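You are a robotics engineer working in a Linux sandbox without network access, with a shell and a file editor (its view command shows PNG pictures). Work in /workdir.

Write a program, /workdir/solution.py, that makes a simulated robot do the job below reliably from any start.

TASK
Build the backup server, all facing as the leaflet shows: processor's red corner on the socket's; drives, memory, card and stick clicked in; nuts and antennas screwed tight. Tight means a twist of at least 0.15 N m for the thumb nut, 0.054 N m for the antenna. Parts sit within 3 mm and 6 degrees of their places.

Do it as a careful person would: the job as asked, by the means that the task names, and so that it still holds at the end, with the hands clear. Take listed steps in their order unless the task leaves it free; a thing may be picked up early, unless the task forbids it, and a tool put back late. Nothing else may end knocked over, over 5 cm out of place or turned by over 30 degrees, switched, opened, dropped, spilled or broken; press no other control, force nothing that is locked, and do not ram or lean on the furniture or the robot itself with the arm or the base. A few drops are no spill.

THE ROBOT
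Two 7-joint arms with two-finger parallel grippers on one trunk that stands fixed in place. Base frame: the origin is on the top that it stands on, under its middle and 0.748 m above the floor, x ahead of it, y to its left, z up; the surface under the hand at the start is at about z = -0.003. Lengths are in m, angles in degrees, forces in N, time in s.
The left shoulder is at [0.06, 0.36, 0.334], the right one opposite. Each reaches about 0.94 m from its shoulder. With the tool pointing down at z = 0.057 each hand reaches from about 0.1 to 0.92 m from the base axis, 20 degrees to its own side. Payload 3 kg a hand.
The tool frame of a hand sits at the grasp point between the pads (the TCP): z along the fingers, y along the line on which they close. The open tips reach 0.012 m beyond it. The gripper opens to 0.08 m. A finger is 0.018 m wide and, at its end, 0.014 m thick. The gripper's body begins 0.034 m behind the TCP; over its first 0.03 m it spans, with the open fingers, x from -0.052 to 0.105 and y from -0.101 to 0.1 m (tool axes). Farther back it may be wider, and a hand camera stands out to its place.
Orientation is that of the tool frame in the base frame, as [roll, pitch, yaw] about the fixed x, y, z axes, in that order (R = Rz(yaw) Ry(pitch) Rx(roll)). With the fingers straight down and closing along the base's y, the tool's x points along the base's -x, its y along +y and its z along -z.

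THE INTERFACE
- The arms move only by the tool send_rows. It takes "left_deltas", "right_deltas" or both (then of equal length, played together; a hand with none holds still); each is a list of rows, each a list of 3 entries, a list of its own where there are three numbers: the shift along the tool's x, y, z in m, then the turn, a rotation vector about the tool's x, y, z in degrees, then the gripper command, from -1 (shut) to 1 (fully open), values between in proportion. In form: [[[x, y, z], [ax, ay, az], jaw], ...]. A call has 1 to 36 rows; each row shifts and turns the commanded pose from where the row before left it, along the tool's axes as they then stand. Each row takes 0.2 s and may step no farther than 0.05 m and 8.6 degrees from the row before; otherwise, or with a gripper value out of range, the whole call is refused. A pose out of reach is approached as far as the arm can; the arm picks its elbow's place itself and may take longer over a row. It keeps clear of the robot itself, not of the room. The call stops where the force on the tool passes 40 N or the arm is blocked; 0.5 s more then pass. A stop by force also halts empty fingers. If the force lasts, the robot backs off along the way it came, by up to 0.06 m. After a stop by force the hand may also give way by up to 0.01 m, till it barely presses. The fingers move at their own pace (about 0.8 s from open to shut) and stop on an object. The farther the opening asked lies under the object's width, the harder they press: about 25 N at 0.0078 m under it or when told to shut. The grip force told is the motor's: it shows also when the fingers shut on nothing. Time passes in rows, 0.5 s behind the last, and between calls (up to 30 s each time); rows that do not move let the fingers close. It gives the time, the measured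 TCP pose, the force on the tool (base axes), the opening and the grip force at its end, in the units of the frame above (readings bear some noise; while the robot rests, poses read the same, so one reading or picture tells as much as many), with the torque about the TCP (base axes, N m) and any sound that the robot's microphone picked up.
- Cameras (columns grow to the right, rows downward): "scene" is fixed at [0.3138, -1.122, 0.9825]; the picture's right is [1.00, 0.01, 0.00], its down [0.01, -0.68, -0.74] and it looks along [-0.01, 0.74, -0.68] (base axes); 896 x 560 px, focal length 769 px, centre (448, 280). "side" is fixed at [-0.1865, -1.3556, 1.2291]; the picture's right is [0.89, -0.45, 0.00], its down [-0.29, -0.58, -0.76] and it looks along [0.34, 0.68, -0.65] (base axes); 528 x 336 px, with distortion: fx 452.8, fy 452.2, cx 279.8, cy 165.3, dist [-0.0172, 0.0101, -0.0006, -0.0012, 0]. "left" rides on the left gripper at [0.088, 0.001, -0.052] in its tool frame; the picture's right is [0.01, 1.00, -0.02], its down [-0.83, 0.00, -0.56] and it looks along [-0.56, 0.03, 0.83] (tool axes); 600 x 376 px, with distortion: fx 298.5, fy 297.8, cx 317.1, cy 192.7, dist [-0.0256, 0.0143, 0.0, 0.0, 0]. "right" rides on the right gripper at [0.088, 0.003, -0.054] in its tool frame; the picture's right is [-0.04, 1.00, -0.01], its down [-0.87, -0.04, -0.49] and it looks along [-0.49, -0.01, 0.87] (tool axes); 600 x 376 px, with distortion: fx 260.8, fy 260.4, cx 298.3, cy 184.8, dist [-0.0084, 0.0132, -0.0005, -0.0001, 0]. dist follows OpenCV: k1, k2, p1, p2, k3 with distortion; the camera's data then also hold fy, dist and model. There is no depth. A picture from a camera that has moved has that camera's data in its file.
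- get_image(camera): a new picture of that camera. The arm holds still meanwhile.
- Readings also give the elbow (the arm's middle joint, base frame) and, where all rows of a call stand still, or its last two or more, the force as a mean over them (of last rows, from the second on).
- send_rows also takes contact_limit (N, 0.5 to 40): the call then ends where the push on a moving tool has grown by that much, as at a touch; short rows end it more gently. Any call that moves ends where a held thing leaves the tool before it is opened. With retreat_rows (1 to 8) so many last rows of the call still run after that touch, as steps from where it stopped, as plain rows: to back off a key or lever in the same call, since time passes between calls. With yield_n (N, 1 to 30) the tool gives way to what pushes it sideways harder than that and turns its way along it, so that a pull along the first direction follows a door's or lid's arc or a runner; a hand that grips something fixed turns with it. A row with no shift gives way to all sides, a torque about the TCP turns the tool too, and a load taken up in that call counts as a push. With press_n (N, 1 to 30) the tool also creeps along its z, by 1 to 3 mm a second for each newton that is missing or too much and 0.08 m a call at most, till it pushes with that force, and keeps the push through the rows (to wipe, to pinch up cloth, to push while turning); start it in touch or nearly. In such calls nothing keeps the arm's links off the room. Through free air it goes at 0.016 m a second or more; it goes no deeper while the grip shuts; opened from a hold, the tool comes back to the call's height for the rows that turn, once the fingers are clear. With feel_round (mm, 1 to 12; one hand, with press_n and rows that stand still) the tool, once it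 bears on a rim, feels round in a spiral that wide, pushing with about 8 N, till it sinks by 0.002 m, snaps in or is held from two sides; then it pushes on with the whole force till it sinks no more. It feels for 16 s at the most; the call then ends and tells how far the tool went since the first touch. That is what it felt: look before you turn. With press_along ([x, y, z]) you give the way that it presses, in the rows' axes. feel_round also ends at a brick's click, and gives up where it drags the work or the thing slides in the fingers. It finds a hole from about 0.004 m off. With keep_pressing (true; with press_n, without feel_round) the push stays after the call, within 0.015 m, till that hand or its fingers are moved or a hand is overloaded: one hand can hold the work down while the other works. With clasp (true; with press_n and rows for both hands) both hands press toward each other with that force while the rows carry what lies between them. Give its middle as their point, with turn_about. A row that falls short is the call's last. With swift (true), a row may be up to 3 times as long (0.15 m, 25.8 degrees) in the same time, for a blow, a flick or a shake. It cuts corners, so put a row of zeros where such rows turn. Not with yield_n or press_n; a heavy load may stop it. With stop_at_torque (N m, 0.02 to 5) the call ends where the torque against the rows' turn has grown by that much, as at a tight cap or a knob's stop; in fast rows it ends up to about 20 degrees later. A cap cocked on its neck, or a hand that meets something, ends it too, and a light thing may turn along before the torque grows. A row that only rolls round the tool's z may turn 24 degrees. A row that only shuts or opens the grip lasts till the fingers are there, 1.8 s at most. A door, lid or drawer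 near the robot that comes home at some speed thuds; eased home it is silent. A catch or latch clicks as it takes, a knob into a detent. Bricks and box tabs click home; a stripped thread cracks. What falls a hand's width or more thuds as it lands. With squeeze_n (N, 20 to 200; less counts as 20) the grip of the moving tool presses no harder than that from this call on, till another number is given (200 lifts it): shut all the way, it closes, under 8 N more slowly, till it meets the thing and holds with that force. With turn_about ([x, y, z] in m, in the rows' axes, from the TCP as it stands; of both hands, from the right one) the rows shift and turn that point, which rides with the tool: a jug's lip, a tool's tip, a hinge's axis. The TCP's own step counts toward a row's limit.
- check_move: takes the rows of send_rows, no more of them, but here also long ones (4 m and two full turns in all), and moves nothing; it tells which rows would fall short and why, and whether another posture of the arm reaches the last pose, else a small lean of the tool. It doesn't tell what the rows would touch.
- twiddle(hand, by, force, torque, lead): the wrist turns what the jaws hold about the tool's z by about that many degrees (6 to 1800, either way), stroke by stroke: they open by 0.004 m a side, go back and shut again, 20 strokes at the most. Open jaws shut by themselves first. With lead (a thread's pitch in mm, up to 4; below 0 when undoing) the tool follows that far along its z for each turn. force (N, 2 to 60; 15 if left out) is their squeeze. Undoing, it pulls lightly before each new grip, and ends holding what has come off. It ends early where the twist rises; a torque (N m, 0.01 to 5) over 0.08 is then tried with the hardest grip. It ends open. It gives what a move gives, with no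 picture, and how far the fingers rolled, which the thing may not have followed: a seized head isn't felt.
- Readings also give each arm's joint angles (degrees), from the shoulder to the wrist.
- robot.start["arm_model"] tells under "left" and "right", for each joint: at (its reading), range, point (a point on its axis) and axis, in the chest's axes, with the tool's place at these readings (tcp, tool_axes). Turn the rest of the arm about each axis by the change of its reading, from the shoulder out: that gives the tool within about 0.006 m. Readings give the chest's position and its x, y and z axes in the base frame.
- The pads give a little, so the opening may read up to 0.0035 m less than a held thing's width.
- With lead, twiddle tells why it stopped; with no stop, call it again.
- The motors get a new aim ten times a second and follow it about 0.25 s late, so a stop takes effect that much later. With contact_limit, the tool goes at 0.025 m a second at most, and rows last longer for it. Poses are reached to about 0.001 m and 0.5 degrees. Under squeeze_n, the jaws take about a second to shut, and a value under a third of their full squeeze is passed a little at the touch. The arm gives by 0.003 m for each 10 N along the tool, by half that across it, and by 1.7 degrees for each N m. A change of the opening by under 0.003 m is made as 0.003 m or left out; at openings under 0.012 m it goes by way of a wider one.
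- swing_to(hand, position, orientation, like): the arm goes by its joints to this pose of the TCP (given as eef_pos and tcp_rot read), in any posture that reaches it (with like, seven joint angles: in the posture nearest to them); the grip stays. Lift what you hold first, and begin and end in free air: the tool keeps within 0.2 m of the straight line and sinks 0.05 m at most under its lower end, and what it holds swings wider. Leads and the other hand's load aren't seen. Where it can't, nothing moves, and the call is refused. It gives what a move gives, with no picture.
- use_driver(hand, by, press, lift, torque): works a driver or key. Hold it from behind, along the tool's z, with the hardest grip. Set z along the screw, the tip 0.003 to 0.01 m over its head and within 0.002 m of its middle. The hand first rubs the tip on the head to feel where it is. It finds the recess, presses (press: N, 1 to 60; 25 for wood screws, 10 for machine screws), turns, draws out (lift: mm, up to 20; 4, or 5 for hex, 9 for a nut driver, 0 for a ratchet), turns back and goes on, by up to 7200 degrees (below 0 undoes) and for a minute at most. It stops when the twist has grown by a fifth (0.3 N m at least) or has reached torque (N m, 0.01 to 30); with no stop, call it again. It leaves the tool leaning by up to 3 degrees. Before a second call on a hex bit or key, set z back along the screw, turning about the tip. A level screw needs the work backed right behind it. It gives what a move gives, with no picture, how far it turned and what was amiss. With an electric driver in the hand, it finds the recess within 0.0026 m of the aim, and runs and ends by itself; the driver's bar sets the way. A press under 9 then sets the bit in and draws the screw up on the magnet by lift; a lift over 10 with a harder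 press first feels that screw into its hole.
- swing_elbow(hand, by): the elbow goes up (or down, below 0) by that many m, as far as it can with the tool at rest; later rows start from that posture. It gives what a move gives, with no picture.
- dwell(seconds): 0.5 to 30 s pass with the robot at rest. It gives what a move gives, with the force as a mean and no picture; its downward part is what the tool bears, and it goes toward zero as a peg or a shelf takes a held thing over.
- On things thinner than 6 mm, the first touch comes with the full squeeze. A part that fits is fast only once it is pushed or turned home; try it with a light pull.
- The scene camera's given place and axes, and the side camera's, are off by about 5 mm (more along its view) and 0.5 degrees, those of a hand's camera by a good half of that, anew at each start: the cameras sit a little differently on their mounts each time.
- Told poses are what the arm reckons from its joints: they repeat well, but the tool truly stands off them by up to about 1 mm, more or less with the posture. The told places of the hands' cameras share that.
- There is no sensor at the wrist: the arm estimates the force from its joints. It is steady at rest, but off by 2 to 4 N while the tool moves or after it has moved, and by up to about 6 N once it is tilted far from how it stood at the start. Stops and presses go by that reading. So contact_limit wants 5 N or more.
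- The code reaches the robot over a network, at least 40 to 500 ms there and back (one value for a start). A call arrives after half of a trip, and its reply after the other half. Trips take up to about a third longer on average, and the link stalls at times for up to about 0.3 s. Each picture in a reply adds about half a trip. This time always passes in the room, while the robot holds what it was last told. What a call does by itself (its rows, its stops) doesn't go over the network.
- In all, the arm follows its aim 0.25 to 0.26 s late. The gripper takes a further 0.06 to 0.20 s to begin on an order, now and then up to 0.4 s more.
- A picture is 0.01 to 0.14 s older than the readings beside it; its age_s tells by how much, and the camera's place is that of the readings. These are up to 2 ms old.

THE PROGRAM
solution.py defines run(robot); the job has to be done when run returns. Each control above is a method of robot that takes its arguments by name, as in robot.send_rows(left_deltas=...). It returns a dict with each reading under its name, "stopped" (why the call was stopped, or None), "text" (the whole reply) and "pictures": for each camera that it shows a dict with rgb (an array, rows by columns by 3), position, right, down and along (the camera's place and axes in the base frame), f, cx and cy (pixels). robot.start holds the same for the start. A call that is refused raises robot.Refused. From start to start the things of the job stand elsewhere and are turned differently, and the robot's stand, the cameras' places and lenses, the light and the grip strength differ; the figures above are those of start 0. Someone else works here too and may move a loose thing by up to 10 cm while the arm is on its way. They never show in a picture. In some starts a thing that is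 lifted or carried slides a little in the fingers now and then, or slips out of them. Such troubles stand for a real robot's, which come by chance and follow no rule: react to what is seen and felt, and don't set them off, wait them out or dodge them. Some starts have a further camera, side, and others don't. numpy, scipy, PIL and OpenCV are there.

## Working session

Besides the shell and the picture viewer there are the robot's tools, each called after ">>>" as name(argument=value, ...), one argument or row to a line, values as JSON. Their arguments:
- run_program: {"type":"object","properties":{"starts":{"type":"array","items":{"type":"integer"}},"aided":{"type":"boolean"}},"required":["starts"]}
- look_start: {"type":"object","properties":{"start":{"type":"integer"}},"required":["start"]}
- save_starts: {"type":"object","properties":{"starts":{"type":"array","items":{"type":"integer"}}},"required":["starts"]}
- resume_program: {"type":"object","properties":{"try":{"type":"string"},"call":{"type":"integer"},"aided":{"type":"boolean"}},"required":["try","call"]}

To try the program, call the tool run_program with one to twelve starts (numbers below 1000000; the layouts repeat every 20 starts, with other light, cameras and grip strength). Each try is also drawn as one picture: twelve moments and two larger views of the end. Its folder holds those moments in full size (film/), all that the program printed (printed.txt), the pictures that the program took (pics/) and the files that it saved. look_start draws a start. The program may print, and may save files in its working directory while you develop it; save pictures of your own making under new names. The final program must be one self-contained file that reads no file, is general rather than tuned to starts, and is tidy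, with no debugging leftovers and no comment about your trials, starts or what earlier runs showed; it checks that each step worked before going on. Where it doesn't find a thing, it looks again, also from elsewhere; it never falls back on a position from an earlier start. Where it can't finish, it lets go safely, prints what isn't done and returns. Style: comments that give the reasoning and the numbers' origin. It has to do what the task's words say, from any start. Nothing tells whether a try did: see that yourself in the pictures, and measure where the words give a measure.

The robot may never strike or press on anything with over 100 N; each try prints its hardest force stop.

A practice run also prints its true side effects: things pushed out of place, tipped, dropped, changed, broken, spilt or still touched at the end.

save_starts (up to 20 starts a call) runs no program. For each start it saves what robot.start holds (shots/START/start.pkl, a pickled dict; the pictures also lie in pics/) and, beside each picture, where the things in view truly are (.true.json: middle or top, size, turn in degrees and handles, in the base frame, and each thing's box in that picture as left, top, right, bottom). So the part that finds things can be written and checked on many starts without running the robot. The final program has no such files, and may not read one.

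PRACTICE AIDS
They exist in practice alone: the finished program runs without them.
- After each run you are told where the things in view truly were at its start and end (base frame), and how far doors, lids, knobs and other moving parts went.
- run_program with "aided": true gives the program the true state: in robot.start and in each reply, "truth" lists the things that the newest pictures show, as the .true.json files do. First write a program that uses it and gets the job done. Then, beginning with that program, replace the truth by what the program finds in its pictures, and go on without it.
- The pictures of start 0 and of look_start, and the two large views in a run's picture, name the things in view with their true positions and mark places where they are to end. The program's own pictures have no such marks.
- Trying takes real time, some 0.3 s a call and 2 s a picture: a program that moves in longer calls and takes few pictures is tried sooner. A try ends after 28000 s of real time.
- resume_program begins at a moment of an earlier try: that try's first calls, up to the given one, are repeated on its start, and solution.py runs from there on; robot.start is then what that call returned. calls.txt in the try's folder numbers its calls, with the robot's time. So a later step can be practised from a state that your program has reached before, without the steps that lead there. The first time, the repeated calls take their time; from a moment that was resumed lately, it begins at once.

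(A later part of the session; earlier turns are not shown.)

```bash
cd /workdir && cat src/50_arm.py src/55_grip.py
```

```text
# ---------------------------------------------------------------------------------------------
# An arm
# ---------------------------------------------------------------------------------------------

ROW_SHIFT, ROW_TURN, ROWS_A_CALL = 45.0, 8.0, 36     # a little inside the interface's limits
WIDEST = 80.0
WRIST_BEHIND_TCP = 207.0                             # from the arm's model
EASY_REACH = (320.0, 765.0)                          # of the wrist; the elbow ends at 300 and 800
OTHER_SHOULDER = 250.0                               # nearer to it, the wrist meets the other arm
TWIST_MIDDLE = -45.0                                 # the last joint runs from -209 to 119


class Trouble(Exception):
    """Something did not go as planned; the text says what."""


def tool_pose(place, heading=0.0, pitch=0.0):
    """Fingers down. At heading 0 the camera is on the robot's side; a pitch below 0 lifts it."""
    return shift(*place) @ turn(z=heading) @ turn(y=180 - pitch)


def heading_of(pose):
    """The tool's turn about the vertical, apart from its lean."""
    return np.degrees(np.arctan2(-pose[0, 1] - pose[1, 0], pose[1, 1] - pose[0, 0]))


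def line(start, end, step=ROW_SHIFT):
    way, roll = end[:3, 3] - start[:3, 3], rotvec(inverse(start) @ end)
    count = int(max(length(way) / step, length(roll) / ROW_TURN)) + 1
    return [shift(*way * k / count) @ start @ turn(*roll * k / count) for k in range(1, count + 1)]


class Arm:
    def __init__(self, robot, name):
        self.robot, self.name = robot, name
        self.side = 1 if name == 'left' else -1
        self.reply = robot.start
        self.shoulder = 1000 * (np.array(robot.start['chest position']) + robot.start['arm_model'][name]['point'][0])
        self.opening, self.heard = WIDEST, ''
        self.aim, self.trust = self.pose, 1
        self.mount = Mount()
        self.look()                                     # tells where the camera sits

    @property
    def pose(self):
        pose = shift(*1000 * np.array(self.reply[self.name + '_eef_pos']))
        pose[:3, :3] = Rotation.from_euler('xyz', self.reply[self.name + '_tcp_rot'], degrees=True).as_matrix()
        return pose

    @property
    def width(self):
        return 1000 * self.reply[self.name + '_gripper_width']

    @property
    def force(self):
        return np.array(self.reply[self.name + '_force'])

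    def call(self, control, **arguments):
        """Use a control. Gives the reason if it was stopped."""
        try:
            self.reply = getattr(self.robot, control)(**arguments)
        except self.robot.Refused as refusal:
            raise Trouble(str(refusal)) from refusal
        self.heard += str(self.reply.get('heard') or '')
        if control != 'send_rows' or self.reply['stopped']:
            self.aim, self.trust = self.pose, 0
        if self.reply['stopped'] and 'asked' not in self.reply['stopped'] or self.reply.get('heard') and 'snap' not in self.reply['heard']: log('  STOP', str(self.reply['stopped'])[:110], self.reply.get('heard'), self.pose[:3, 3].round()) #dev
        return self.reply['stopped']

    def correct_aim(self):
        """Rows start from the commanded pose, which is not told; a free hand stands at it.

        The joints move in least steps, so one reading is some 0.3 mm off, and several are averaged.
        """
        off = inverse(self.aim) @ self.pose
        self.trust = 1 if (apart(self.aim, self.pose) > (2.5, 1.2)).any() else min(self.trust + 1, 4)
        self.aim = self.aim @ shift(*off[:3, 3] / self.trust) @ turn(*rotvec(off) / self.trust)

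    def rows(self, poses, start):
        """One row for each pose, rounded as the robot rounds them so that no error adds up."""
        rows = []
        for pose in poses:
            step = inverse(start) @ pose
            move, roll = step[:3, 3].round(1), rotvec(step).round(1)
            rows.append([(move / 1000).tolist(), roll.tolist(), 2 * self.opening / WIDEST - 1])
            start = start @ shift(*move) @ turn(*roll)
        return rows, start

    def follow(self, poses, step=ROW_SHIFT, free=True, **options):
        """Go through the poses on straight lines. Gives the reason if the arm was stopped."""
        poses = [pose for a, b in zip([self.aim] + poses, poses) for pose in line(a, b, step)]
        for first in range(0, len(poses), ROWS_A_CALL):
            rows, self.aim = self.rows(poses[first:first + ROWS_A_CALL], self.aim)
            stopped = self.call('send_rows', **{self.name + '_deltas': rows}, **options)
            if stopped:
                return stopped
            if free:
                self.correct_aim()
        return None

    def move(self, poses, step=ROW_SHIFT):
        """Go through free air, and make sure of the arrival."""
        for way in (poses, poses[-1:]):
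            stopped = self.follow(way, step)
            off = apart(self.pose, poses[-1]).max()
            if stopped or off > 15:
                break
            if off < 2.5:
                return
        raise Trouble(stopped or 'the hand fell short')

    def feel_to(self, pose, step, limit):
        """Go straight towards the pose till the push has grown by the limit (N). True at a touch."""
        way = unit((pose - self.aim)[:3, 3])
        stopped = self.follow([pose], step, free=False, contact_limit=limit)
        if stopped and 'as was asked' not in stopped:
            raise Trouble(stopped)
        if stopped:                                     # the commanded pose stays on the line
            self.aim, self.trust = shift(*way * (way @ (self.pose - pose)[:3, 3])) @ pose, 1
        return bool(stopped)

    def lean_on(self, pose):
        """Aim at a pose beyond a touch: the arm gives like a spring."""
        stopped = self.follow([pose, pose], 2, free=False)
        if stopped:
            raise Trouble(stopped)

    def swing(self, pose):
        """Go to the pose with the elbow up, from which the arm has the most room to all sides."""
        bearing = np.degrees(self.polar(pose)[0])
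        angles = Rotation.from_matrix(pose[:3, :3]).as_euler('xyz', degrees=True)
        self.call('swing_to', hand=self.name, position=(pose[:3, 3] / 1000).tolist(), orientation=angles.tolist(),
                  like=[float(bearing), -20, 0, 140, 0, 60, 0])

    def set_jaws(self, opening):
        self.opening = min(opening, WIDEST)
        self.follow([self.aim], free=False)

    def polar(self, pose):
        """A pose as bearing and distance from the shoulder, height, unwrapped heading and lean."""
        place, wrist = pose[:3, 3] - self.shoulder, self.wrist(pose)
        middle = np.degrees(np.arctan2(wrist[1], wrist[0])) + self.side * TWIST_MIDDLE
        heading = middle + wrap(heading_of(pose) - middle)
        lean = rotvec(pose @ inverse(tool_pose(place, heading)))
        return np.r_[np.arctan2(place[1], place[0]), length(place[:2]), pose[2, 3], heading, lean]

    def wrist(self, pose):
        return (pose[:3, 3] - WRIST_BEHIND_TCP * pose[:3, 2] - self.shoulder)[:2]

    def twist(self, pose):
        """About how far the last joint is from the middle of its range."""
        return wrap(heading_of(pose) - np.degrees(np.arctan2(*self.wrist(pose)[::-1])) - self.side * TWIST_MIDDLE)

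    def strain(self, pose):
        """The level shift that would bring the wrist into easy reach, and clear of the other arm."""
        own = self.wrist(pose)
        other = own + (0, 2 * self.shoulder[1])
        return (unit(own) * (np.clip(length(own), *EASY_REACH) - length(own))
                + unit(other) * max(OTHER_SHOULDER - length(other), 0))

    def effort(self, pose, rolling=False):
        """A cost that grows towards the limits of elbow and last joint; rolling wants more room."""
        distance, twist = length(self.wrist(pose)), abs(self.twist(pose))
        return (2 * length(self.strain(pose)) + 3 * max(0, 285 - distance) + rolling * max(0, 430 - distance)
                + 0.02 * distance + 0.03 * twist + 2 * max(0, twist - 130))

    def eased(self, pose, part=1.0):
        """The pose with the tool leant about the TCP so that the wrist is in easy reach."""
        strain = self.strain(pose)
        lean = part * np.degrees(np.arcsin(min(length(strain) / WRIST_BEHIND_TCP, 0.7)))
        return nudged(pose, np.r_[0, 0, 0, lean * np.cross(UP, np.r_[unit(strain), 0])], pose[:3, 3])

    def route(self, start, end, height=None):
        """Up to that height, round the shoulder (turning as the last joint allows), and down."""
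        a, b = self.polar(start), self.polar(end)
        corners = [a, b] if height is None else [a, np.r_[a[:2], height, a[3:]], np.r_[b[:2], height, b[3:]], b]
        poses = []
        for one, other in zip(corners, corners[1:]):
            change = other - one
            way = length([change[0] * max(a[1], b[1]), change[1], change[2]])
            count = int(np.ceil(max(way / ROW_SHIFT, length(change[3:]) / ROW_TURN) * 1.02 - 1e-3))
            for bearing, distance, z, heading, *lean in np.linspace(one, other, count + 1)[1:]:
                place = np.r_[self.shoulder[:2] + distance * np.array([np.cos(bearing), np.sin(bearing)]), z]
                away = min(length(place - pose[:3, 3]) for pose in (start, end))
                poses.append(self.eased(shift(*place) @ turn(*lean) @ tool_pose((0, 0, 0), heading), min(away / 60, 1)))
        return poses or [end]

    def reaches(self, poses):
        """Whether the arm can go through the poses from where it is."""
        picked = [poses[i] for i in sorted(set(np.linspace(len(poses) - 1, 0, ROWS_A_CALL).round().astype(int)))]
        try:
            reply = self.robot.check_move(**{self.name + '_deltas': self.rows(picked, self.aim)[0]})
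        except self.robot.Refused:
            return False
        return 'fall short' not in reply['text']

    def hand(self, pose, opening):
        return [Body(PALM, pose), Body(CAMERA, pose @ self.mount.pose)] + fingers(pose, opening)

    def look(self):
        return View(self.robot.get_image(camera=self.name)['pictures'][self.name], self.mount, self.pose, self.width)

    def viewpoint(self, target, distance, heading, slant):
        """The tool's pose whose camera looks at the target, `slant` degrees off straight down."""
        camera = self.mount.pose
        pose = tool_pose((0, 0, 0), heading, slant - np.degrees(np.arctan2(-camera[0, 2], camera[2, 2])))
        return shift(*target - apply(pose @ camera, [0, 0, distance])) @ pose



# ---------------------------------------------------------------------------------------------
# Ways to hold a part
# ---------------------------------------------------------------------------------------------

BETWEEN_PADS = np.stack(np.meshgrid(np.linspace(-8, 8, 7), np.arange(-45, 45.1, 0.25), (-4, 2, 8, 10, 11.5)),
                        axis=-1).reshape(-1, 3)
SIDES = [turn(), turn(x=180), turn(x=90), turn(x=-90), turn(y=90), turn(y=-90)]
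MEETING_PLACE = (380, 0, 330)       # in easy reach of both hands, and over the leaflet's top
HOPELESS = 400                      # of an arm's effort


@dataclass(eq=False)
class Grip:
    """A hand on a part, in the part's frame."""

    arm: Arm
    part: Part
    hold: np.ndarray                # the tool's pose
    lift: np.ndarray                # the shift that takes the fingers off it
    width: float
    opening: float
    cost: float
    seat: np.ndarray = None         # where it goes in the server's frame; None if to the other hand

    @property
    def tool(self):
        return self.part.body.pose @ self.hold

    @property
    def hover(self):
        return self.part.body.pose @ shift(*self.lift) @ self.hold

    def hand(self, pose, opening):
        return self.arm.hand(pose @ self.hold, opening)


def grips_at(arms, part, base, headings, pitches, cost=0.0):
    """The grips that have the fingertips at `base`, a pose in the part's frame with z towards the hand."""
    body = part.body.at(np.eye(4))
    clear = apply(inverse(base), body.corners)[:, 2].max() + 10
    for heading, pitch in itertools.product(headings, pitches):
        over_tips = TIP * np.cos(np.radians(pitch)) + 9 * abs(np.sin(np.radians(pitch)))
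        tool = tool_pose((0, 0, over_tips), heading, pitch)
        met = BETWEEN_PADS[body.distance(apply(base @ tool, BETWEEN_PADS)) < 0.1, 1]
        if len(met) and np.ptp(met) < WIDEST - 5:
            tool, width = tool @ shift(y=(met.min() + met.max()) / 2), np.ptp(met)
            edge_on = part.kind.clicks and width < 12           # the camera cannot watch that hold
            for arm in arms:
                yield Grip(arm, part, base @ tool, clear * base[:3, 2], width, min(width + 12, WIDEST),
                           cost + 1.2 * abs(pitch) + 25 * edge_on)


def grips_from_top(arms, part, seats, server, higher=(0,)):
    """The grips with which a part can go into one of the seats. What is screwed is held in line."""
    kind = part.kind
    for more in higher:
        for grip in grips_at(arms, part, shift(z=kind.tips * server.scale + more), range(0, 360, kind.headings),
                             [0] if kind.tight else range(-60, 61, 10), 5 * more):
            for seat in seats:
                yield replace(grip, seat=seat,
                              cost=grip.cost + grip.arm.effort(server.pose @ seat @ grip.hold, bool(kind.tight)))


def grips_from_above(arms, part):
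    """The grips that pick a part up however it lies, some off its middle to leave the other hand room."""
    body = part.body
    for side, across in itertools.product(SIDES, (0, 90)):
        if (body.pose @ side)[2, 2] > 0.6:
            frame = shift(*body.shape.middle * body.scale) @ side @ turn(z=across)
            long, _, high = np.ptp(apply(inverse(frame), body.shape.corners), axis=0)
            depth = min(high * body.scale - 0.3, 20) - high * body.scale / 2
            for along in np.arange(-30, 31, 7.5):               # at 7.5 a pad still covers a round part's middle
                if abs(along) < 0.48 * long:
                    yield from grips_at(arms, part, frame @ shift(along, 0, -depth), (0, 180), range(-45, 46, 15),
                                        0.5 * abs(along))


def with_room(grips, scene):
    """Those grips for which the hand has room where the part is, the easiest first."""
    cramped = []
    for cost, grip in sorted(((grip.cost + grip.arm.effort(grip.tool), grip) for grip in grips), key=lambda pair: pair[0]):
        if cost > HOPELESS:
            break
        room = scene.room(grip.hand(grip.part.body.pose, grip.opening), grip.part)
        if room < 3:
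            grip.opening = min(grip.width + 6, WIDEST)
            room = scene.room(grip.hand(grip.part.body.pose, grip.opening), grip.part)
        grip.note = round(cost), round(room, 1) #dev
        if room >= 3:
            yield grip
        elif room > 0:
            cramped.append(grip)
    yield from cramped


def fits_at_seat(grip, scene):
    return scene.room(grip.hand(scene.server.pose @ grip.seat, grip.width + 5), grip.part) > 0


def meetings(giver, takers):
    """Each (taker, the part's pose between the hands) that keeps the hands apart, the easiest first."""
    def pose_for(taker, swivel):
        one, other = giver.hold[:3, 2], taker.hold[:3, 2]
        across = unit(other - one + 1e-3) * giver.arm.side      # each hand comes from its own side,
        ahead = unit(np.cross(across, -one - other + 0.05 * (giver.hold[:3, 0] + taker.hold[:3, 0] + 0.1)))
        pose = shift(*-giver.hold[:3, 3])                       # and both alike from above
        pose[:3] = np.array([ahead, across, np.cross(ahead, across)]) @ pose[:3]
        return shift(*MEETING_PLACE) @ turn(z=swivel) @ pose

    found = []
    for taker in takers:
        giving, taking = giver.hand(np.eye(4), giver.width + 3), taker.hand(np.eye(4), taker.width + 3)
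        if giving[0].gap(taking[0]) > 4:
            gap = min(one.gap(other) for one in giving for other in taking)
            for pose in [pose_for(taker, swivel) for swivel in (0, 30, -30) if gap > 1.5]:
                effort = giver.arm.effort(pose @ giver.hold) + taker.arm.effort(pose @ taker.hold)
                found.append((taker.cost + effort - 4 * min(gap, 6), taker, pose))
    return [option[1:] for option in sorted(found, key=lambda option: option[0])]


def slides(tool, body, spread):
    """The ways for `fit` in which a held body may be off: mm along and degrees about the tool's axes."""
    lever, axes = body.pose[:3, 3] - tool[:3, 3], tool[:3, :3].T
    ways = [np.r_[axis, 0, 0, 0, 0] for axis in axes] + [np.r_[np.cross(np.radians(axis), lever), axis, 0] for axis in axes]
    return np.array(ways) * np.array(spread)[:, None]
```

```bash
cd /workdir && sed -n 1,300p src/60_job.py
```

```text
# ---------------------------------------------------------------------------------------------
# The job
# ---------------------------------------------------------------------------------------------

CLEAR_HEIGHT = 155          # over the tallest thing (an antenna on the server), wherever it may stand
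GENTLE_STEP = 10            # a row's length near things: 50 mm/s, at which a late stop stays under 100 N
ATTEMPTS = 7


class Job:
    def __init__(self, robot):
        self.arms = [Arm(robot, 'left'), Arm(robot, 'right')]
        self.scene = Scene()
        self.working = None         # the one arm that is over the table
        self.grip = None            # while a part is in the hand
        self.taken_from = None
        self.table = 0.0

    # Getting about -----------------------------------------------------------------------------

    def park(self, arm):
        aside = tool_pose((260, arm.side * 690, 340), arm.side * 60)
        if apart(arm.aim, aside).max() > 5:
            arm.follow(arm.route(arm.aim, aside, max(arm.aim[2, 3], aside[2, 3])))
            arm.swing(aside)

    def use(self, arm):
        """The hands do not keep clear of each other by themselves, so one works at a time."""
        if self.working not in (None, arm):
            self.park(self.working)
        self.working = arm

    def moving(self, arm, pose, grip):
        """The hand at that pose, with what it carries."""
        if grip is None:
            return arm.hand(pose, arm.opening)
        return arm.hand(pose, grip.width) + [grip.part.body.at(pose @ inverse(grip.hold))]

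    def way(self, arm, start, end, grip=None):
        """The lowest way that keeps 12 mm from everything, or else the one that keeps farthest."""
        def room(pose):
            return self.scene.room(self.moving(arm, pose, grip), grip and grip.part)

        def ways():
            lowest = max(start[2, 3], end[2, 3])
            if length((end - start)[:2, 3]) < 120:
                yield [], arm.route(start, end), []
            else:
                hanging = start[2, 3] - min(body.corners[:, 2].min() for body in self.moving(arm, start, grip))
                lowest = max(lowest, CLEAR_HEIGHT + hanging)
            for height, straight in itertools.product(lowest + np.array([0, 40, 90, 150]), (0, 50)):
                a, b = (shift(z=min(straight, height - pose[2, 3])) @ pose for pose in (start, end))
                yield [a] * bool(straight), arm.route(a, b, height), [end] * bool(straight)

        tried, enough = [], min(12, room(start) - 0.5, room(end) - 0.5)
        for up, across, down in ways():
            tried.append((min(map(room, across)), up + across + down))
            if tried[-1][0] > enough:
                break
        return max(tried, key=lambda pair: pair[0])[1]

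    def go(self, arm, pose, step=ROW_SHIFT):
        self.use(arm)
        arm.move(self.way(arm, arm.aim, pose, self.grip), step)

    def look_from(self, arm, poses):
        """A list with the picture from the first of the poses that is free and in reach, if any is."""
        self.use(arm)
        free = (pose for pose in poses if abs(arm.twist(pose)) < 155
                and self.scene.room(self.moving(arm, pose, self.grip), self.grip and self.grip.part) > 18)
        for pose in itertools.islice(free, 10):
            way = self.way(arm, arm.aim, pose, self.grip)
            if arm.reaches(way):
                arm.follow(way)
                return [self.look(arm)]
        log('  no viewpoint') #dev
        return []

    # Looking -----------------------------------------------------------------------------------

    def look(self, arm):
        """A picture. It also shows whether a held part has slid along the pads or turned between them."""
        view, grip = arm.look(), self.grip
        if grip is not None:
            body = grip.part.body.at(arm.pose @ inverse(grip.hold))
            _, unmoved = fit(body, [view], slides(arm.pose, body, (0.2, 0.2, 0.2, 0.2, 0.3, 0.3)))
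            slid, score = fit(body, [view], slides(arm.pose, body, (2, 0.2, 4, 0.2, 3, 0.3)), tries=200)
            log('  held', six(inverse(body.pose) @ slid.pose), round(unmoved, 2), round(score, 2), 'true', true_error(grip.part, body), 'SLID' * bool(score > max(unmoved + 0.1, 0.45)), quiet=score < unmoved + .05 and true_error.size < 1.6) #dev
            if score > max(unmoved + 0.1, 0.45):    # one picture is less exact than the two before the grasp
                body, grip.hold = slid, inverse(slid.pose) @ arm.pose
            grip.part.body, view.load = body, [body]
        return view

    def sweep(self, arm, xs, ys):
        """Pictures from over a grid of places; higher ahead, where the leaflet stands 260 mm tall."""
        places = [(x, y) for row, y in enumerate(ys) for x in xs[::-1 if row % 2 else 1]]
        return [view for x, y in places for view in self.look_from(
            arm, (arm.viewpoint(np.array([x, y, max(340, 200 + 0.45 * x)]), 0, 0, (380 - x) / 20 - more)
                  for more in (0, 15, 30)))]

    def sweep_table(self):
        return [view for arm in sorted(self.arms, key=lambda arm: arm is not self.working)
                for view in self.sweep(arm, (230, 370, 490), arm.side * np.array([440, 270, 100]))]

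    def survey(self):
        """Find the server, measure the cameras' mounts on it, and find the parts."""
        scene = self.scene
        views = self.sweep_table()
        scene.server = find_server(views)
        scene.leaflet = find_leaflet(views, scene.server.pose[2, 3])
        scene.leaflet.pose[0, 3] -= 5                   # it is known no better than that
        middle, around = scene.server.middle, []
        for arm in sorted(self.arms, key=lambda arm: arm is not self.working):
            bearing = np.degrees(np.arctan2(*(middle - arm.shoulder)[1::-1]))
            for twist, slant, distance in ((0, 0, 280), (75, 20, 260), (-10, 38, 240), (-90, 20, 260), (-175, 40, 240)):
                around += self.look_from(arm, (arm.viewpoint(middle, distance + more, bearing + arm.side * twist,
                                                             slant + (30 - slant) * more / 100) for more in (0, 40, 80)))
        around += [view for view in views if view.sees(scene.server.corners).mean() > 0.9]
        for ways in (leeway(4, 8, 0.3, 1.5), leeway(0.7, 1, 0.1, 0.2)):
            scene.server = calibrate(scene.server, around, ways)
        self.table = scene.server.pose[2, 3]
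        balance(scene.server, around)
        log('server', six(scene.server.pose), scene.server.scale, len(around), 'leaflet', six(scene.leaflet.pose)); dump_cal(self) #dev
        scene.ground = find_ground(views, scene.server)
        scene.find_missing(views, WORK_AREA)

    def look_again(self, part):
        """Look for a part round the place where it was last, and then over the whole table."""
        if part.last_seen is not None:
            x, y = np.clip(part.last_seen[0], 260, 440), part.last_seen[1]
            views = self.sweep(self.arms[int(y < 0)], (x - 70, x + 70), (y - 90, y, y + 90))
            self.scene.find_missing(views, area_round(part.last_seen, 170))
        if part.body is None:
            self.scene.find_missing(self.sweep_table(), WORK_AREA)
        if part.body is None:
            raise Trouble('it is nowhere to be seen')

    def close_views(self, grip, leaving=False):
        """Two near pictures of a part: one from about where the grip comes, one at a wide angle to it."""
        arm, tool, views = grip.arm, grip.tool, []
        arm.opening = WIDEST
        aims = [tool, arm.eased(tool_pose(tool[:3, 3], heading_of(tool)), 0.8)]
        aims = aims[:1] if apart(*aims)[1] < 4 else aims
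        for angles in [(80, -80, 55, -55, 115, -115), (0, 20, -20, 180)][::-1 if leaving else 1]:
            poses = [(0.5 * back + 0.4 * abs(abs(angle) - angles[0]), aim @ turn(z=angle) @ shift(z=-back))
                     for aim in aims for angle in angles for back in (65, 100, 135, 175)]
            poses.sort(key=lambda pair: pair[0] + arm.effort(pair[1]))
            views += self.look_from(arm, (pose for _, pose in poses))
        return views

    def track_server(self, views):
        """Follow the server's small shifts. False if the last picture does not show it where it was."""
        scene = self.scene
        hiding = scene.bodies(scene.server, self.grip and self.grip.part)
        level_server = scene.server.at(shift(z=self.table - scene.server.pose[2, 3]) @ scene.server.pose)
        server, _ = fit(level_server, views, leeway(1.5, 0.1, 0, 0.6), hiding, 150)
        score = fit(server, views[-1:], leeway(0.3, 0.1, 0, 0.1), hiding)[1]
        log('  server', len(views), six(inverse(scene.server.pose) @ server.pose), round(score, 2), quiet=score > .45 and apart(scene.server.pose, server.pose).max() < 1.5) #dev
        if score > 0.35:
            scene.put_server(server)
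        return score > 0.35

    def find_server_again(self, arm):
        scene = self.scene
        x, y = np.clip(scene.server.middle[0], 280, 400), scene.server.middle[1]
        views = self.sweep(arm, (x - 70, x + 70), (y - 110, y + 110, y))
        server = scene.server.at(find_server(views).pose)
        server.pose[2, 3] = self.table
        fits = []
        for start in (scene.server, server):
            scene.put_server(start)
            fits.append(fit(start, views, leeway(4, 0.1, 0, 2), scene.bodies(start, self.grip and self.grip.part), 200))
        scene.put_server(max(fits, key=lambda pair: pair[1])[0])
        log('  SERVER AGAIN', six(scene.server.pose), [round(f[1], 2) for f in fits]) #dev

    def locate(self, part, views):
        """Measure a part in near pictures. False if it or a neighbour is not where it was."""
        scene, before = self.scene, part.body
        others, lying = scene.bodies(part), lean_of(before.pose) > 45
        nearby = search(part.kind, views, area_round(before.middle, before.shape.radius + 20), scene.server,
                        scene.ground, others, lying)
        starts = [before] + [body for _, body in nearby if length(body.middle - before.middle) < 15][:2]
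        lean = 3 if lean_of(before.pose) > 5 else 1 if part.kind.clicks or part.kind is ANTENNA else 0.3
        ways = leeway(1.2, 0.4, lean, 80 / before.shape.radius)
        body, score = max((fit(start, views, ways, others) for start in starts), key=lambda pair: pair[1])
        moved = [part] if score < (0.27 if len(starts) > 1 else 0.4) else []       # less if its colour is there
        if not moved:
            angle = yaw_of(inverse(body.pose) @ before.pose)
            alike = 90 if part.kind is PROCESSOR else min(part.kind.period, 180)
            part.body = faced(part.kind, body.at(body.pose @ turn(z=angle - wrap(angle, alike))), views, others)
        log('  located', len(views), six(inverse(before.pose) @ part.body.pose), round(score, 2), true_error(part), faced.note if part.kind.front else '', quiet=score > .45 and true_error.size < 1.4 and len(views) > 1) #dev
        for other in scene.parts:
            if other is not part and other.body and other.seat is None and other.body.gap(before) < 120:
                hiding = scene.bodies(other)
                if sum(edges.share.sum() for edges in edges_of(other.body, views, hiding, 1)) > 40:
                    if fit(other.body, views, leeway(1.5, 3, 0.5, 2), hiding, 30)[1] < 0.25:
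                        moved.append(other)
        for other in moved:
            log('  MOVED', other.kind.name, true_error(other)) #dev
            other.lose()
        for other in moved:
            if other.body is None:
                self.look_again(other)
        return not moved and (apart(before.pose, part.body.pose) < (12, 16)).all()

    # Taking a part -----------------------------------------------------------------------------

    def in_reach(self, grip, *onwards):
        """Whether the arm can take the part where it is, and carry it to a further pose of the part."""
        arm = grip.arm
        self.use(arm)
        poses = arm.route(arm.aim, grip.tool, max(arm.aim[2, 3], 200))
        for tool in (pose @ grip.hold for pose in onwards):
            poses += arm.route(grip.tool, tool, max(tool[2, 3], grip.tool[2, 3] + CLEAR_HEIGHT))
        return arm.reaches(poses)

    def takers(self, giver, seats):
        arms = [arm for arm in self.arms if arm is not giver.arm]
        return [grip for grip in grips_from_top(arms, giver.part, seats, self.scene.server, (0, 3))
                if grip.cost < 130 and fits_at_seat(grip, self.scene)]

    def choose(self, part, seats):
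        """The easiest grip that takes the part to a seat; failing that, one that takes it to the other hand."""
        scene = self.scene
        arms = sorted(self.arms, key=lambda arm: arm is not self.working)
        if part.seat is not None:
            seats = [min(seats, key=lambda seat: apart(seat, part.seat)[1])]
        if lean_of(part.body.pose) < 25:
            beyond = set()
            direct = (grip for grip in with_room(grips_from_top(arms, part, seats, scene.server), scene)
                      if (grip.arm, grip.hold.tobytes()) not in beyond and fits_at_seat(grip, scene))
            for grip in itertools.islice(direct, 30):
                log('  option', grip.note, grip.arm.name, 'w', round(grip.width), 'lean', round(180 - lean_of(grip.tool)), quiet=grip.note[0] < 45) #dev
                if not self.in_reach(grip):
                    beyond.add((grip.arm, grip.hold.tobytes()))
                elif self.in_reach(grip, scene.server.pose @ grip.seat):
                    return grip
        takers = {}
        for grip in itertools.islice(with_room(grips_from_above(arms, part), scene), 120 * (part.seat is None)):
            takers[grip.arm] = takers.get(grip.arm) or self.takers(grip, seats)
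            if any(self.in_reach(grip, pose) for _, pose in meetings(grip, takers[grip.arm])[:2]):
                log('  pick', grip.note, grip.arm.name, 'w', round(grip.width), 'lean', round(180 - lean_of(grip.tool)), six(grip.hold)) #dev
                return grip
        part.passed_over += 1
        raise Trouble('no hand gets at it')

    def approach(self, grip):
        grip.arm.set_jaws(grip.opening)
        self.go(grip.arm, grip.hover, GENTLE_STEP)

    def close_on(self, grip):
        """From the hover, go over the part and shut the fingers."""
        arm, body = grip.arm, grip.part.body
        if arm.feel_to(grip.tool, 4, 15) and apart(arm.pose, grip.tool)[0] > 2:
            raise Trouble('the fingers met something')
        held = inverse(arm.pose) @ body.pose
        arm.set_jaws(0)
        log('  width', round(arm.width, 1), round(grip.width, 1), arm.reply[arm.name + '_grasp_force'], arm.force, quiet=abs(arm.width - grip.width + 1) < 1.5) #dev
        if not max(grip.width - 4.5, 0.9) < arm.width < grip.width + 2.5:       # the pads give by up to 3.5 mm
            raise Trouble('the fingers did not close on it')
        # Closing has centred the part between the pads and laid it flat against them.
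        across = (held @ grip.hold)[:3, 1]
        held = nudged(held, np.r_[0, -(held @ grip.hold)[1, 3], 0, np.degrees(np.cross(across, [0, 1, 0]))], np.zeros(3))
        grip.hold, grip.width, self.grip = inverse(held), arm.width, grip

    def take(self, part, seats):
        for _ in range(4):
            if part.body is None:
                self.look_again(part)
            grip = self.choose(part, seats)
            views = [] if part.seat is not None else self.close_views(grip)
            if not views or self.locate(part, views):
                break
        else:
            raise Trouble('its place stays in doubt')
        arm = grip.arm
        self.approach(grip)
        score = fit(part.body, [arm.look()], leeway(0.7, 0.5, 0.5, 1), self.scene.bodies(part))[1]
        log('  pre', round(score, 2), true_error(part), quiet=score > .4 and true_error.size < 1.6) #dev
        if score < 0.3 and part.seat is None:                   # someone may have moved it just now
            views = self.close_views(grip)
            if views and not self.locate(part, views):
                raise Trouble('it was moved')
            self.approach(grip)
        self.close_on(grip)
        if part.seat is None:
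            self.taken_from = part.body.pose
            arm.move([shift(z=20) @ arm.aim], 5)                # out of its holder

    def hand_over(self, seats):
        """Hold the part out to the other hand, which looks at it and takes it by its top."""
        giver, scene = self.grip, self.scene
        part = giver.part
        for taker, pose in meetings(giver, self.takers(giver, seats))[:12]:
            if all(grip.arm.reaches(grip.arm.route(grip.arm.aim, pose @ grip.hold, MEETING_PLACE[2] + 20))
                   for grip in (giver, taker)):
                break
        else:
            raise Trouble('the other hand does not get at it')
```

```bash
cd /workdir && sed -n 300,540p src/60_job.py; cat dev/rec.py dev/log.py dev/lib.py dev/replay.py dev/ed.py dev/lg.sh dev/lr.sh dev/tr.py dev/build.sh
```

```text
            raise Trouble('the other hand does not get at it')
        log('  meeting', round(taker.width), six(taker.hold), six(pose)) #dev
        self.go(giver.arm, pose @ giver.hold, 2 * GENTLE_STEP)
        part.body = part.body.at(giver.arm.pose @ inverse(giver.hold))
        self.grip, self.working, scene.other_hand = None, taker.arm, giver.hand(part.body.pose, giver.width)
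        try:
            views = self.close_views(taker)
            body, score = fit(part.body, views, slides(giver.tool, part.body, (2, 1, 2, 1, 4, 1)), scene.other_hand, 200)
            log('  offered', len(views), six(inverse(part.body.pose) @ body.pose), round(score, 2), true_error(part, body)) #dev
            if score < 0.25:
                raise Trouble('it is not seen in the fingers')
            part.body = body
            self.approach(taker)
            self.close_on(taker)
        finally:
            keeper, leaver = (taker, giver) if self.grip else (giver, taker)
            self.grip, self.working, scene.other_hand = keeper, keeper.arm, []
            leaver.arm.set_jaws(leaver.width + 8)
            leaver.arm.follow([leaver.arm.aim @ shift(z=-110)], GENTLE_STEP)
            self.park(leaver.arm)

    # Putting it in -----------------------------------------------------------------------------

    def over_seat(self, height, beside=(0, 0)):
        """The tool's pose with the part that far over its home."""
        return self.scene.server.pose @ self.grip.seat @ shift(*beside, height) @ self.grip.hold

    def off_seat(self):
        """Where the held part is, seen from its home."""
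        return inverse(self.scene.server.pose @ self.grip.seat) @ self.grip.arm.pose @ inverse(self.grip.hold)

    def bring(self, rim):
        """Carry the part over its seat, and see that the server is still there before going lower."""
        arm, views = self.grip.arm, []
        for height, step in ((CLEAR_HEIGHT - self.grip.seat[2, 3], 3 * GENTLE_STEP), (rim + 16, GENTLE_STEP)):
            self.go(arm, self.over_seat(height), step)
            views.append(self.look(arm))
            if not self.track_server(views):
                self.find_server_again(arm)
                raise Trouble('the server is not where it was')

    def enter(self):
        """Get the part into the mouth of its seat.

        The play is some 0.3 mm a side, and camera and arm are good to 0.5 mm. So the part is set down
        lightly, and where it bears on the rim it is lifted and set down a little beside, in the order
        of a sunflower's seeds. Nothing is dragged over the rim.
        """
        grip, arm, kind = self.grip, self.grip.arm, self.grip.part.kind
        rim = expected = (kind.rim - kind.floor) * self.scene.server.scale
        self.bring(rim)
        arm.heard, seed, height = '', 0, rim + 6
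        notes = [] #dev
        for count in range(45):
            beside = 0.45 * np.sqrt(seed) * np.array([np.cos(2.4 * count), np.sin(2.4 * count)])
            arm.move([shift(z=height + 4 - self.off_seat()[2, 3]) @ arm.pose, self.over_seat(height + 4, beside)], 4)
            arm.feel_to(self.over_seat(rim - 3, beside), 1.6, 14)
            height = self.off_seat()[2, 3]
            notes.append(np.r_[self.off_seat()[:2, 3], height - expected].round(1)) #dev
            if height < rim - 1.5:
                log('  entered', len(notes), *notes[:-1][:2], notes[-1]) #dev
                grip.hold = shift(*self.off_seat()[:2, 3], rim - expected) @ grip.hold
                grip.part.seat = grip.seat
                return
            seed = 0 if height > rim + 1.5 or count == 12 else seed + 1
            rim = max(rim, height)                  # the part may have slid down in the fingers
        log('  not entered', *notes[:8]) #dev
        raise Trouble('it does not enter its seat')

    def push_home(self):
        """Lower the part till it bears, and push no harder than it takes: catches want 5 to 25 N."""
        arm, kind = self.grip.arm, self.grip.part.kind
        hardest = 32 if kind.clicks else 20 if kind is CELL else 0
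        for height, step in ((10, 4), (-1.5, 1.6)):
            if self.off_seat()[2, 3] > height + 2:
                arm.feel_to(shift(z=height - self.off_seat()[2, 3]) @ arm.aim, step, 12)
        notes = [] #dev
        for _ in range(30):
            height, force = self.off_seat()[2, 3], arm.force
            home = 'snap' in arm.heard if kind.clicks else height < 1
            notes.append((round(height, 1), round(force[2]))) #dev
            if (home or not hardest) and (arm.pose - arm.aim)[2, 3] > 1.2 and force[2] > 4:
                break
            # A millimetre more is 3 to 6 N. The arm bends aside under a push; 0.1 mm a newton undoes most of that.
            aside = 0.1 * (force[:2] - force[:2].clip(-2, 2))
            arm.lean_on(shift(*aside, -1.0 * (length(force) < max(hardest, 12))) @ arm.aim)
        log('  pushed', len(notes), *notes[:-1][-2:], notes[-1], force[:2], six(self.off_seat()), arm.heard) #dev
        arm.lean_on(shift(z=(arm.pose - arm.aim)[2, 3] - 0.3) @ arm.aim)
        if kind.clicks and not home:
            raise Trouble('it did not click')

    def screw(self):
        """Screw it home, with two thirds more than the twist asked for: the arm only estimates it."""
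        arm, kind = self.grip.arm, self.grip.part.kind
        for _ in range(6):
            stopped = arm.call('twiddle', hand=arm.name, by=1800, torque=kind.tight * 5 / 3, lead=1)
            show(self, 'twiddle') #dev
            if stopped and 'twist' not in stopped:
                raise Trouble(stopped)
            if stopped and abs(arm.reply['fingers rolled']) < 30:           # it has stopped for good
                return
        raise Trouble('it did not come tight')

    def let_go(self):
        grip, arm, part = self.grip, self.grip.arm, self.grip.part
        part.body = part.body.at(arm.pose @ inverse(grip.hold))
        if part.seat is not None:
            part.seat = grip.seat @ shift(z=max(self.off_seat()[2, 3], 0))
        self.grip = None
        arm.set_jaws(grip.width + 6)
        arm.move([shift(z=length(grip.lift) + 25) @ arm.aim], 6)

    def inspect(self, grip):
        """See from two sides how the part sits. True if it is well inside the task's 3 mm and 6 degrees."""
        part, scene = grip.part, self.scene
        views = self.close_views(grip, leaving=True)
        self.track_server(views)
        home = part.body.at(scene.server.pose @ grip.seat)
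        seen, score = max((fit(body, views, leeway(0.5, 2, 1, 0.5), scene.bodies(part)) for body in (home, part.body)),
                          key=lambda pair: pair[1])
        seen = faced(part.kind, seen, views, scene.bodies(part)) if part.kind is PROCESSOR else seen
        off, lean = seen.middle - home.middle, apart(seen.pose, home.pose)[1]
        log('  seated', off.round(1), round(lean, 1), round(score, 2), 'true', true_error(part, home)) #dev
        part.body, part.seat = seen, inverse(scene.server.pose) @ seen.pose
        if score < 0.22:
            part.lose()
        elif length(off) < 2.2 and lean < 5:
            return True
        elif not (part.kind.clicks or part.kind.tight):
            part.seat = None                        # a loose part is lifted and set in anew
        return False

    def put_back(self):
        """Set the held part down where it was taken."""
        arm, tool = self.grip.arm, self.taken_from @ self.grip.hold
        self.go(arm, shift(z=25) @ tool, 2 * GENTLE_STEP)
        arm.feel_to(shift(z=-2) @ tool, 2, 10)
        self.let_go()

    # The whole ---------------------------------------------------------------------------------

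    def install(self, part, seats):
        if self.grip is None:
            self.take(part, seats)
        if self.grip.seat is None:
            self.hand_over(seats)
        grip = self.grip
        if part.seat is None:
            self.enter()
        self.push_home()
        if part.kind.tight:
            self.screw()
        felt = abs(self.off_seat()[2, 3]) < 2.2 and (part.kind.clicks or part.kind.tight)
        self.let_go()
        if not felt and not self.inspect(grip):
            raise Trouble('it is not home')
        part.seat, part.home = grip.seat, True
        self.scene.put_server(self.scene.server)

    def recover(self):
        """After a trouble, get the hand into free air and find out what has become of its part."""
        arm, grip = self.working, self.grip
        arm.follow([arm.pose])
        if grip is not None and arm.width < grip.width / 2:
            off = self.off_seat() if grip.seat is not None else shift(x=np.inf)
            if length(off[:2, 3]) < 3 and off[2, 3] < grip.part.kind.rim - grip.part.kind.floor + 20:
                grip.part.seat = grip.seat          # it may have dropped into its seat
            else:
                grip.part.body, self.grip = grip.part.body.at(arm.pose @ inverse(grip.hold)), None
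                grip.part.lose()
        if self.grip is not None and grip.part.seat is not None:
            self.let_go()
            self.inspect(grip)
        elif arm.aim[2, 3] < CLEAR_HEIGHT:
            if self.grip is None:
                arm.set_jaws(max(arm.opening, arm.width + 6))
            arm.follow([shift(z=40) @ arm.aim], 5)

    def fill(self, kind, place):
        """Get a part of that kind home at the place. The one nearest to the robot goes first, while there is room."""
        scene, part, held = self.scene, None, 0
        seats = [scene.seat(kind, place, angle) for angle in range(0, 360, kind.period)]
        for attempt in range(ATTEMPTS):
            try:
                if attempt:
                    self.recover()
                    held = held + 1 if self.grip else 0
                    if held == 2:
                        self.put_back()
                part = min((other for other in scene.parts if other.kind is kind and not other.home),
                           key=lambda other: (other.seat is None, other.passed_over, other is not part,
                                              other.body.middle[0] if other.body else 0))
                log('==', kind.name, part.body and part.body.middle.round(), '%ds' % REC.t) #dev
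                return self.install(part, seats)
            except Trouble as trouble:
                why = trouble
                log('  TROUBLE', str(trouble)[:80]) #dev
            except Exception: log(__import__('traceback').format_exc()[-700:]); why = 'CRASH'; break #dev
        raise Trouble(f'{kind.name}: {why}')

    def build(self):
        """Do the leaflet's steps in their order."""
        for arm in self.arms:
            arm.follow([shift(z=max(340 - arm.aim[2, 3], 0)) @ arm.aim])
        for arm in sorted(self.arms, key=lambda arm: -arm.side * arm.aim[1, 3]):
            self.park(arm)
        self.survey()
        for kind in LEAFLET_ORDER:
            for place in kind.places:
                try: self.fill(kind, place); continue #dev
                except Trouble as trouble: log('GIVEN UP', trouble); self.leave_off(); continue #dev
                self.fill(kind, place)

    def leave_off(self):
        """Set down what is still in the hand, and take the hand away."""
        for step in (self.recover, lambda: self.grip and self.put_back(), lambda: self.use(None)):
            try:
                if self.working is not None:
                    step()
            except Trouble as trouble:
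                print('While leaving off:', trouble)


def run(robot):
    robot = start_log(robot) #dev
    job = Job(robot)
    try:
        job.build()
    except Trouble as trouble:
        print('Stopped:', trouble)
    job.leave_off()
    left = [part.kind.name for part in job.scene.parts if not part.home]
    print('Not done: ' + ', '.join(left) if left else 'The server is built.')

import pickle as _pk, time as _time
class Recorder:
    def __init__(self, robot):
        self._r = robot; self.Refused = robot.Refused; self.start = robot.start; self._f = open('rec.pk', 'wb'); self.n = 0; self.t = 0; self.truth = robot.start.get('truth')
        self._save('start', {}, robot.start)
    def _save(self, name, kw, rep):
        if isinstance(rep, dict): rep = {**rep, 'pictures': {c: {k: v for k, v in p.items() if k != 'rgb'} for c, p in rep.get('pictures', {}).items()}}
        _pk.dump((name, kw, rep), self._f); self._f.flush()
    def __getattr__(self, name):
        def f(**kw):
            try: rep = getattr(self._r, name)(**kw)
            except self._r.Refused as e:
                self._save(name, kw, 'REFUSED ' + str(e)); raise
            self._save(name, kw, rep); self.n += 1; self.t = rep.get('time', self.t)
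            if rep.get('truth'): self.truth = rep['truth']
            return rep
        return f

np.set_printoptions(precision=2, suppress=True, linewidth=200)
def start_log(robot):
    global REC, LOG
    REC = Recorder(robot); LOG = open('log.txt', 'w'); return REC
def log(*a, quiet=False):
    print('%s%d' % ('~' * bool(quiet), REC.n), *a, file=LOG, flush=True)
def six(T): return np.r_[T[:3, 3], rotvec(T)].round(1)
def dump_cal(job): _pk.dump((job.scene.server.pose, job.scene.server.scale, {a.name: a.mount.error for a in job.arms}, {a.name: a.mount.white for a in job.arms}), open('cal.pk', 'wb'))
def true_error(part, body=None):
    body = body or part.body
    t = min([t for t in REC.truth or [] if t['name'] == part.kind.name], key=lambda t: length(np.array(t['centre']) * 1e3 - body.middle), default=None)
    true_error.size = length(np.array(t['centre']) * 1e3 - body.middle) if t else 0
    if t: return '%s y%d t%d' % (((np.array(t['centre']) * 1e3 - body.middle) @ body.pose[:3, :3]).round(1), 0 if part.kind.tight else round(wrap(t['yaw'] + part.kind.yaw - yaw_of(body.pose), part.kind.period)), t['tilt'])
def show(job, name):
    a = job.grip.arm; r = a.reply
    log('  ' + name, six(job.off_seat()), round(a.width, 1), (r['stopped'] or '').split('): ')[-1][:40], r.get('heard') or '', r.get('fingers rolled') or '')
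import glob, pickle, sys, time, os
os.environ['OPENBLAS_NUM_THREADS']='1'
for f in sorted(glob.glob('/workdir/src/*.py')): exec(compile(open(f).read(), f, 'exec'))
cv2.setNumThreads(1)
np.set_printoptions(precision=2, suppress=True, linewidth=200)
def records(run):
    f = open(run + '/rec.pk', 'rb'); out = []
    while True:
        try: out.append(pickle.load(f))
        except Exception: break
    files = [p for p in sorted(glob.glob(run + '/pics/*.png'), key=lambda p: int(p.split('/')[-1].split('_')[0])) if not p.split('/')[-1].startswith('000')]; k = 0
    for name, kw, rep in out:
        if isinstance(rep, dict):
            for c, p in rep['pictures'].items():
                if name == 'start': p['file'] = run + '/pics/000_%s.png' % c
                elif k < len(files): p['file'] = files[k]; assert c in files[k], (c, files[k]); k += 1
    return out
def load(run, cal=False, only=None):
    mounts = {'left': Mount(), 'right': Mount()}; views = []; truth = {}
    if cal:
        P, S, M = pickle.load(open(run + '/cal.pk', 'rb'))[:3]; load.server = Body(SERVER, P, S)
        for h in M: mounts[h].error = M[h]
    for n, (name, kw, rep) in enumerate(records(run)):
        if not isinstance(rep, dict): continue
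        if 'left_eef_pos' in rep: st = rep
        for t in rep.get('truth') or []:
            if 'centre' in t and not any(k[0] == t['name'] and length(np.subtract(k[1], t['centre'])) < .004 for k in truth): truth[t['name'], tuple(t['centre'])] = t
        for h, p in rep['pictures'].items():
            if h in mounts and 'file' in p and (only is None or n in only or len(mounts[h].readings) < 12):
                T = shift(*np.array(st[h + '_eef_pos']) * 1000); T[:3, :3] = Rotation.from_euler('xyz', st[h + '_tcp_rot'], degrees=True).as_matrix()
                v = View({**p, 'rgb': cv2.imread(p['file'])[:, :, ::-1]}, mounts[h], T, st[h + '_gripper_width'] * 1000); v.hand = h; v.file = p['file']; v.truth = rep.get('truth'); v.state = st; v.n = n; views.append(v)
    return [v for v in views if only is None or v.n in only], mounts, list(truth.values())
def survey_run(s): return [r for r in glob.glob('/workdir/runs/00[789]_start%d' % s)][0]
def draw(view, bodies, sc=2, crop=None, others=(), gamma=0.6):
    im = cv2.resize((255 * (view.rgb[:, :, ::-1] / 255) ** gamma).astype(np.uint8), None, fx=sc, fy=sc, interpolation=cv2.INTER_CUBIC)
    for b in bodies:
        for u in view.pixels(b.world(b.shape.points[view.outline(b, [o for o in list(bodies) + list(others) if o is not b])])):
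            cv2.circle(im, tuple(np.round(((u + 0.5) * sc - 0.5) * 16).astype(int).tolist()), 10, (255, 0, 255), -1, cv2.LINE_AA, 4)
    if crop: im = cv2.getRectSubPix(im, crop, tuple(np.clip(np.round(view.pixels(bodies[0].middle) * sc), 0, np.array(im.shape[1::-1]) - 1)))
    return np.ascontiguousarray(im[::-1, ::-1])
def sheet(name, ims, cols):
    ims = list(ims)
    while len(ims) % cols: ims.append(np.zeros_like(ims[0]))
    cv2.imwrite('/workdir/v/%s.png' % name, np.vstack([np.hstack(ims[i:i + cols]) for i in range(0, len(ims), cols)]))
def pmap(f, xs):
    import multiprocessing as mp
    with mp.Pool(2) as p: return p.map(f, xs, 1)
def true_parts(T, S):
    out = []
    for t in T:
        for k in LEAFLET_ORDER:
            if k.name == t['name'] and t['tilt'] < 20:
                out.append((k, Body(k.shape, shift(t['centre'][0] * 1e3, t['centre'][1] * 1e3, t['foot_top_z'][0] * 1e3) @ turn(z=t['yaw'] + k.yaw), S)))
    return out
def six(T): return np.r_[T[:3, 3], rotvec(T)].round(1)
def log(*a, quiet=False): print(*a)
def true_error(*a): return ''
# usage: exec this, then G, job = replay(run, upto, source=None)
exec(open('/workdir/dev/lib.py').read())
class End(BaseException): pass
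class Replay:
    class Refused(Exception): pass
    def __init__(self, run, upto):
        self.R = records(run); self.i = 0; self.upto = upto; self.start = self.rep(self.R[0][2])
    def rep(self, r):
        if isinstance(r, str): raise self.Refused(r)
        return {**r, 'pictures': {c: {**p, 'rgb': cv2.imread(p['file'])[:, :, ::-1]} for c, p in r['pictures'].items() if os.path.exists(p.get('file', ''))}}
    def __getattr__(self, name):
        def f(**kw):
            self.i += 1
            if self.i >= len(self.R) or self.i > self.upto or self.R[self.i][0] != name: raise End(self.i, name)
            return self.rep(self.R[self.i][2])
        return f
def replay(run, upto=10**9, source=None):
    os.makedirs('/tmp/rp', exist_ok=True); os.chdir('/tmp/rp'); G = {'__name__': '__main__'}; exec(compile(open(source or run + '/solution.py').read(), source or run + '/solution.py', 'exec'), G)
    try: G['run'](Replay(run, upto))
    except End as e:
        tb = e.__traceback__; frames = {}
        while tb: frames[tb.tb_frame.f_code.co_name] = dict(tb.tb_frame.f_locals); tb = tb.tb_next
        print('ended at', e.args, list(frames)); return G, frames
def sub(f, a, b, n=1):
    f = '/workdir/' + (f if '/' in f else 'src/' + [x for x in __import__('os').listdir('/workdir/src') if x.startswith(f)][0])
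    s = open(f).read(); assert s.count(a) >= 1, (f, a); assert n == 0 or s.count(a) == 1, ('many', a); open(f, 'w').write(s.replace(a, b))
def between(f, a, b, new):
    f = '/workdir/src/' + [x for x in __import__('os').listdir('/workdir/src') if x.startswith(f)][0]
    s = open(f).read(); i = s.index(a); j = s.index(b, i) if b else len(s); open(f, 'w').write(s[:i] + new + s[j:])
#!/bin/bash
grep -v '^~' /workdir/runs/$1/log.txt | sed -e 's/np.float64//g' -e 's/  */ /g' -e 's/\[ /[/g' -e 's/ \]/]/g' -e 's/-0\. /0 /g' -e 's/\. / /g' -e 's/\.\]/]/g' -e 's/\b0\././g' -e 's/the force on the tool changed by as much/contact/' -e 's/it sank and bears again, or is held from/sank/' -e 's/ y0 t0//' -e 's/ lean 0 0 strain 0 0//' -e 's/the twist at the wrist rose to the torqu/tight/'
#!/bin/bash
# lr.sh RUN from to  (also quiet lines)
sed 's/^~//' /workdir/runs/$1/log.txt | awk -v a=$2 -v b=$3 '$1>=a && $1<=b' | sed -e 's/np.float64//g' -e 's/  */ /g' -e 's/\[ /[/g' -e 's/ \]/]/g' -e 's/-0\. /0 /g' -e 's/\. / /g' -e 's/\.\]/]/g' -e 's/\b0\././g' -e 's/ y0 t0//' -e 's/the twist at the wrist rose to the torqu/tight/' -e 's/stopped in row//' -e 's/the force on the tool passed its limit//' -e 's/(the readings are fr.*None//' | grep -v ' option ' | cut -c1-${4:-120}
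import sys,re,collections
for run in sys.argv[1:]:
    print('---',run); out=[]
    for l in open('/workdir/runs/%s/log.txt'%run):
        m=re.match(r'~?(\d+) +(==|TROUBLE|GIVEN UP|STOP|MOVED|SERVER AGAIN|pick|offered)(.*)',l)
        if not m: continue
        n,k,r=m.groups(); r=re.sub(r' +',' ',r).strip()
        if k=='==': cur=r.split(' [')[0].split(' None')[0]; t=r.split()[-1]; 
        elif k in('TROUBLE','GIVEN UP'):
            key=(cur,'GIVEN UP' if k[0]=='G' else r[:44])
            if out and out[-1][0]==key: out[-1][2]+=1
            else: out.append([key,n,1,t])
    for (c,r),n,cnt,t in out: print(n,t,c,'|',r,'x%d'%cnt if cnt>1 else '')
#!/bin/bash
cd /workdir/dev; cat ../src/*.py "$@" > ../solution.py; python3 -m py_compile ../solution.py
```

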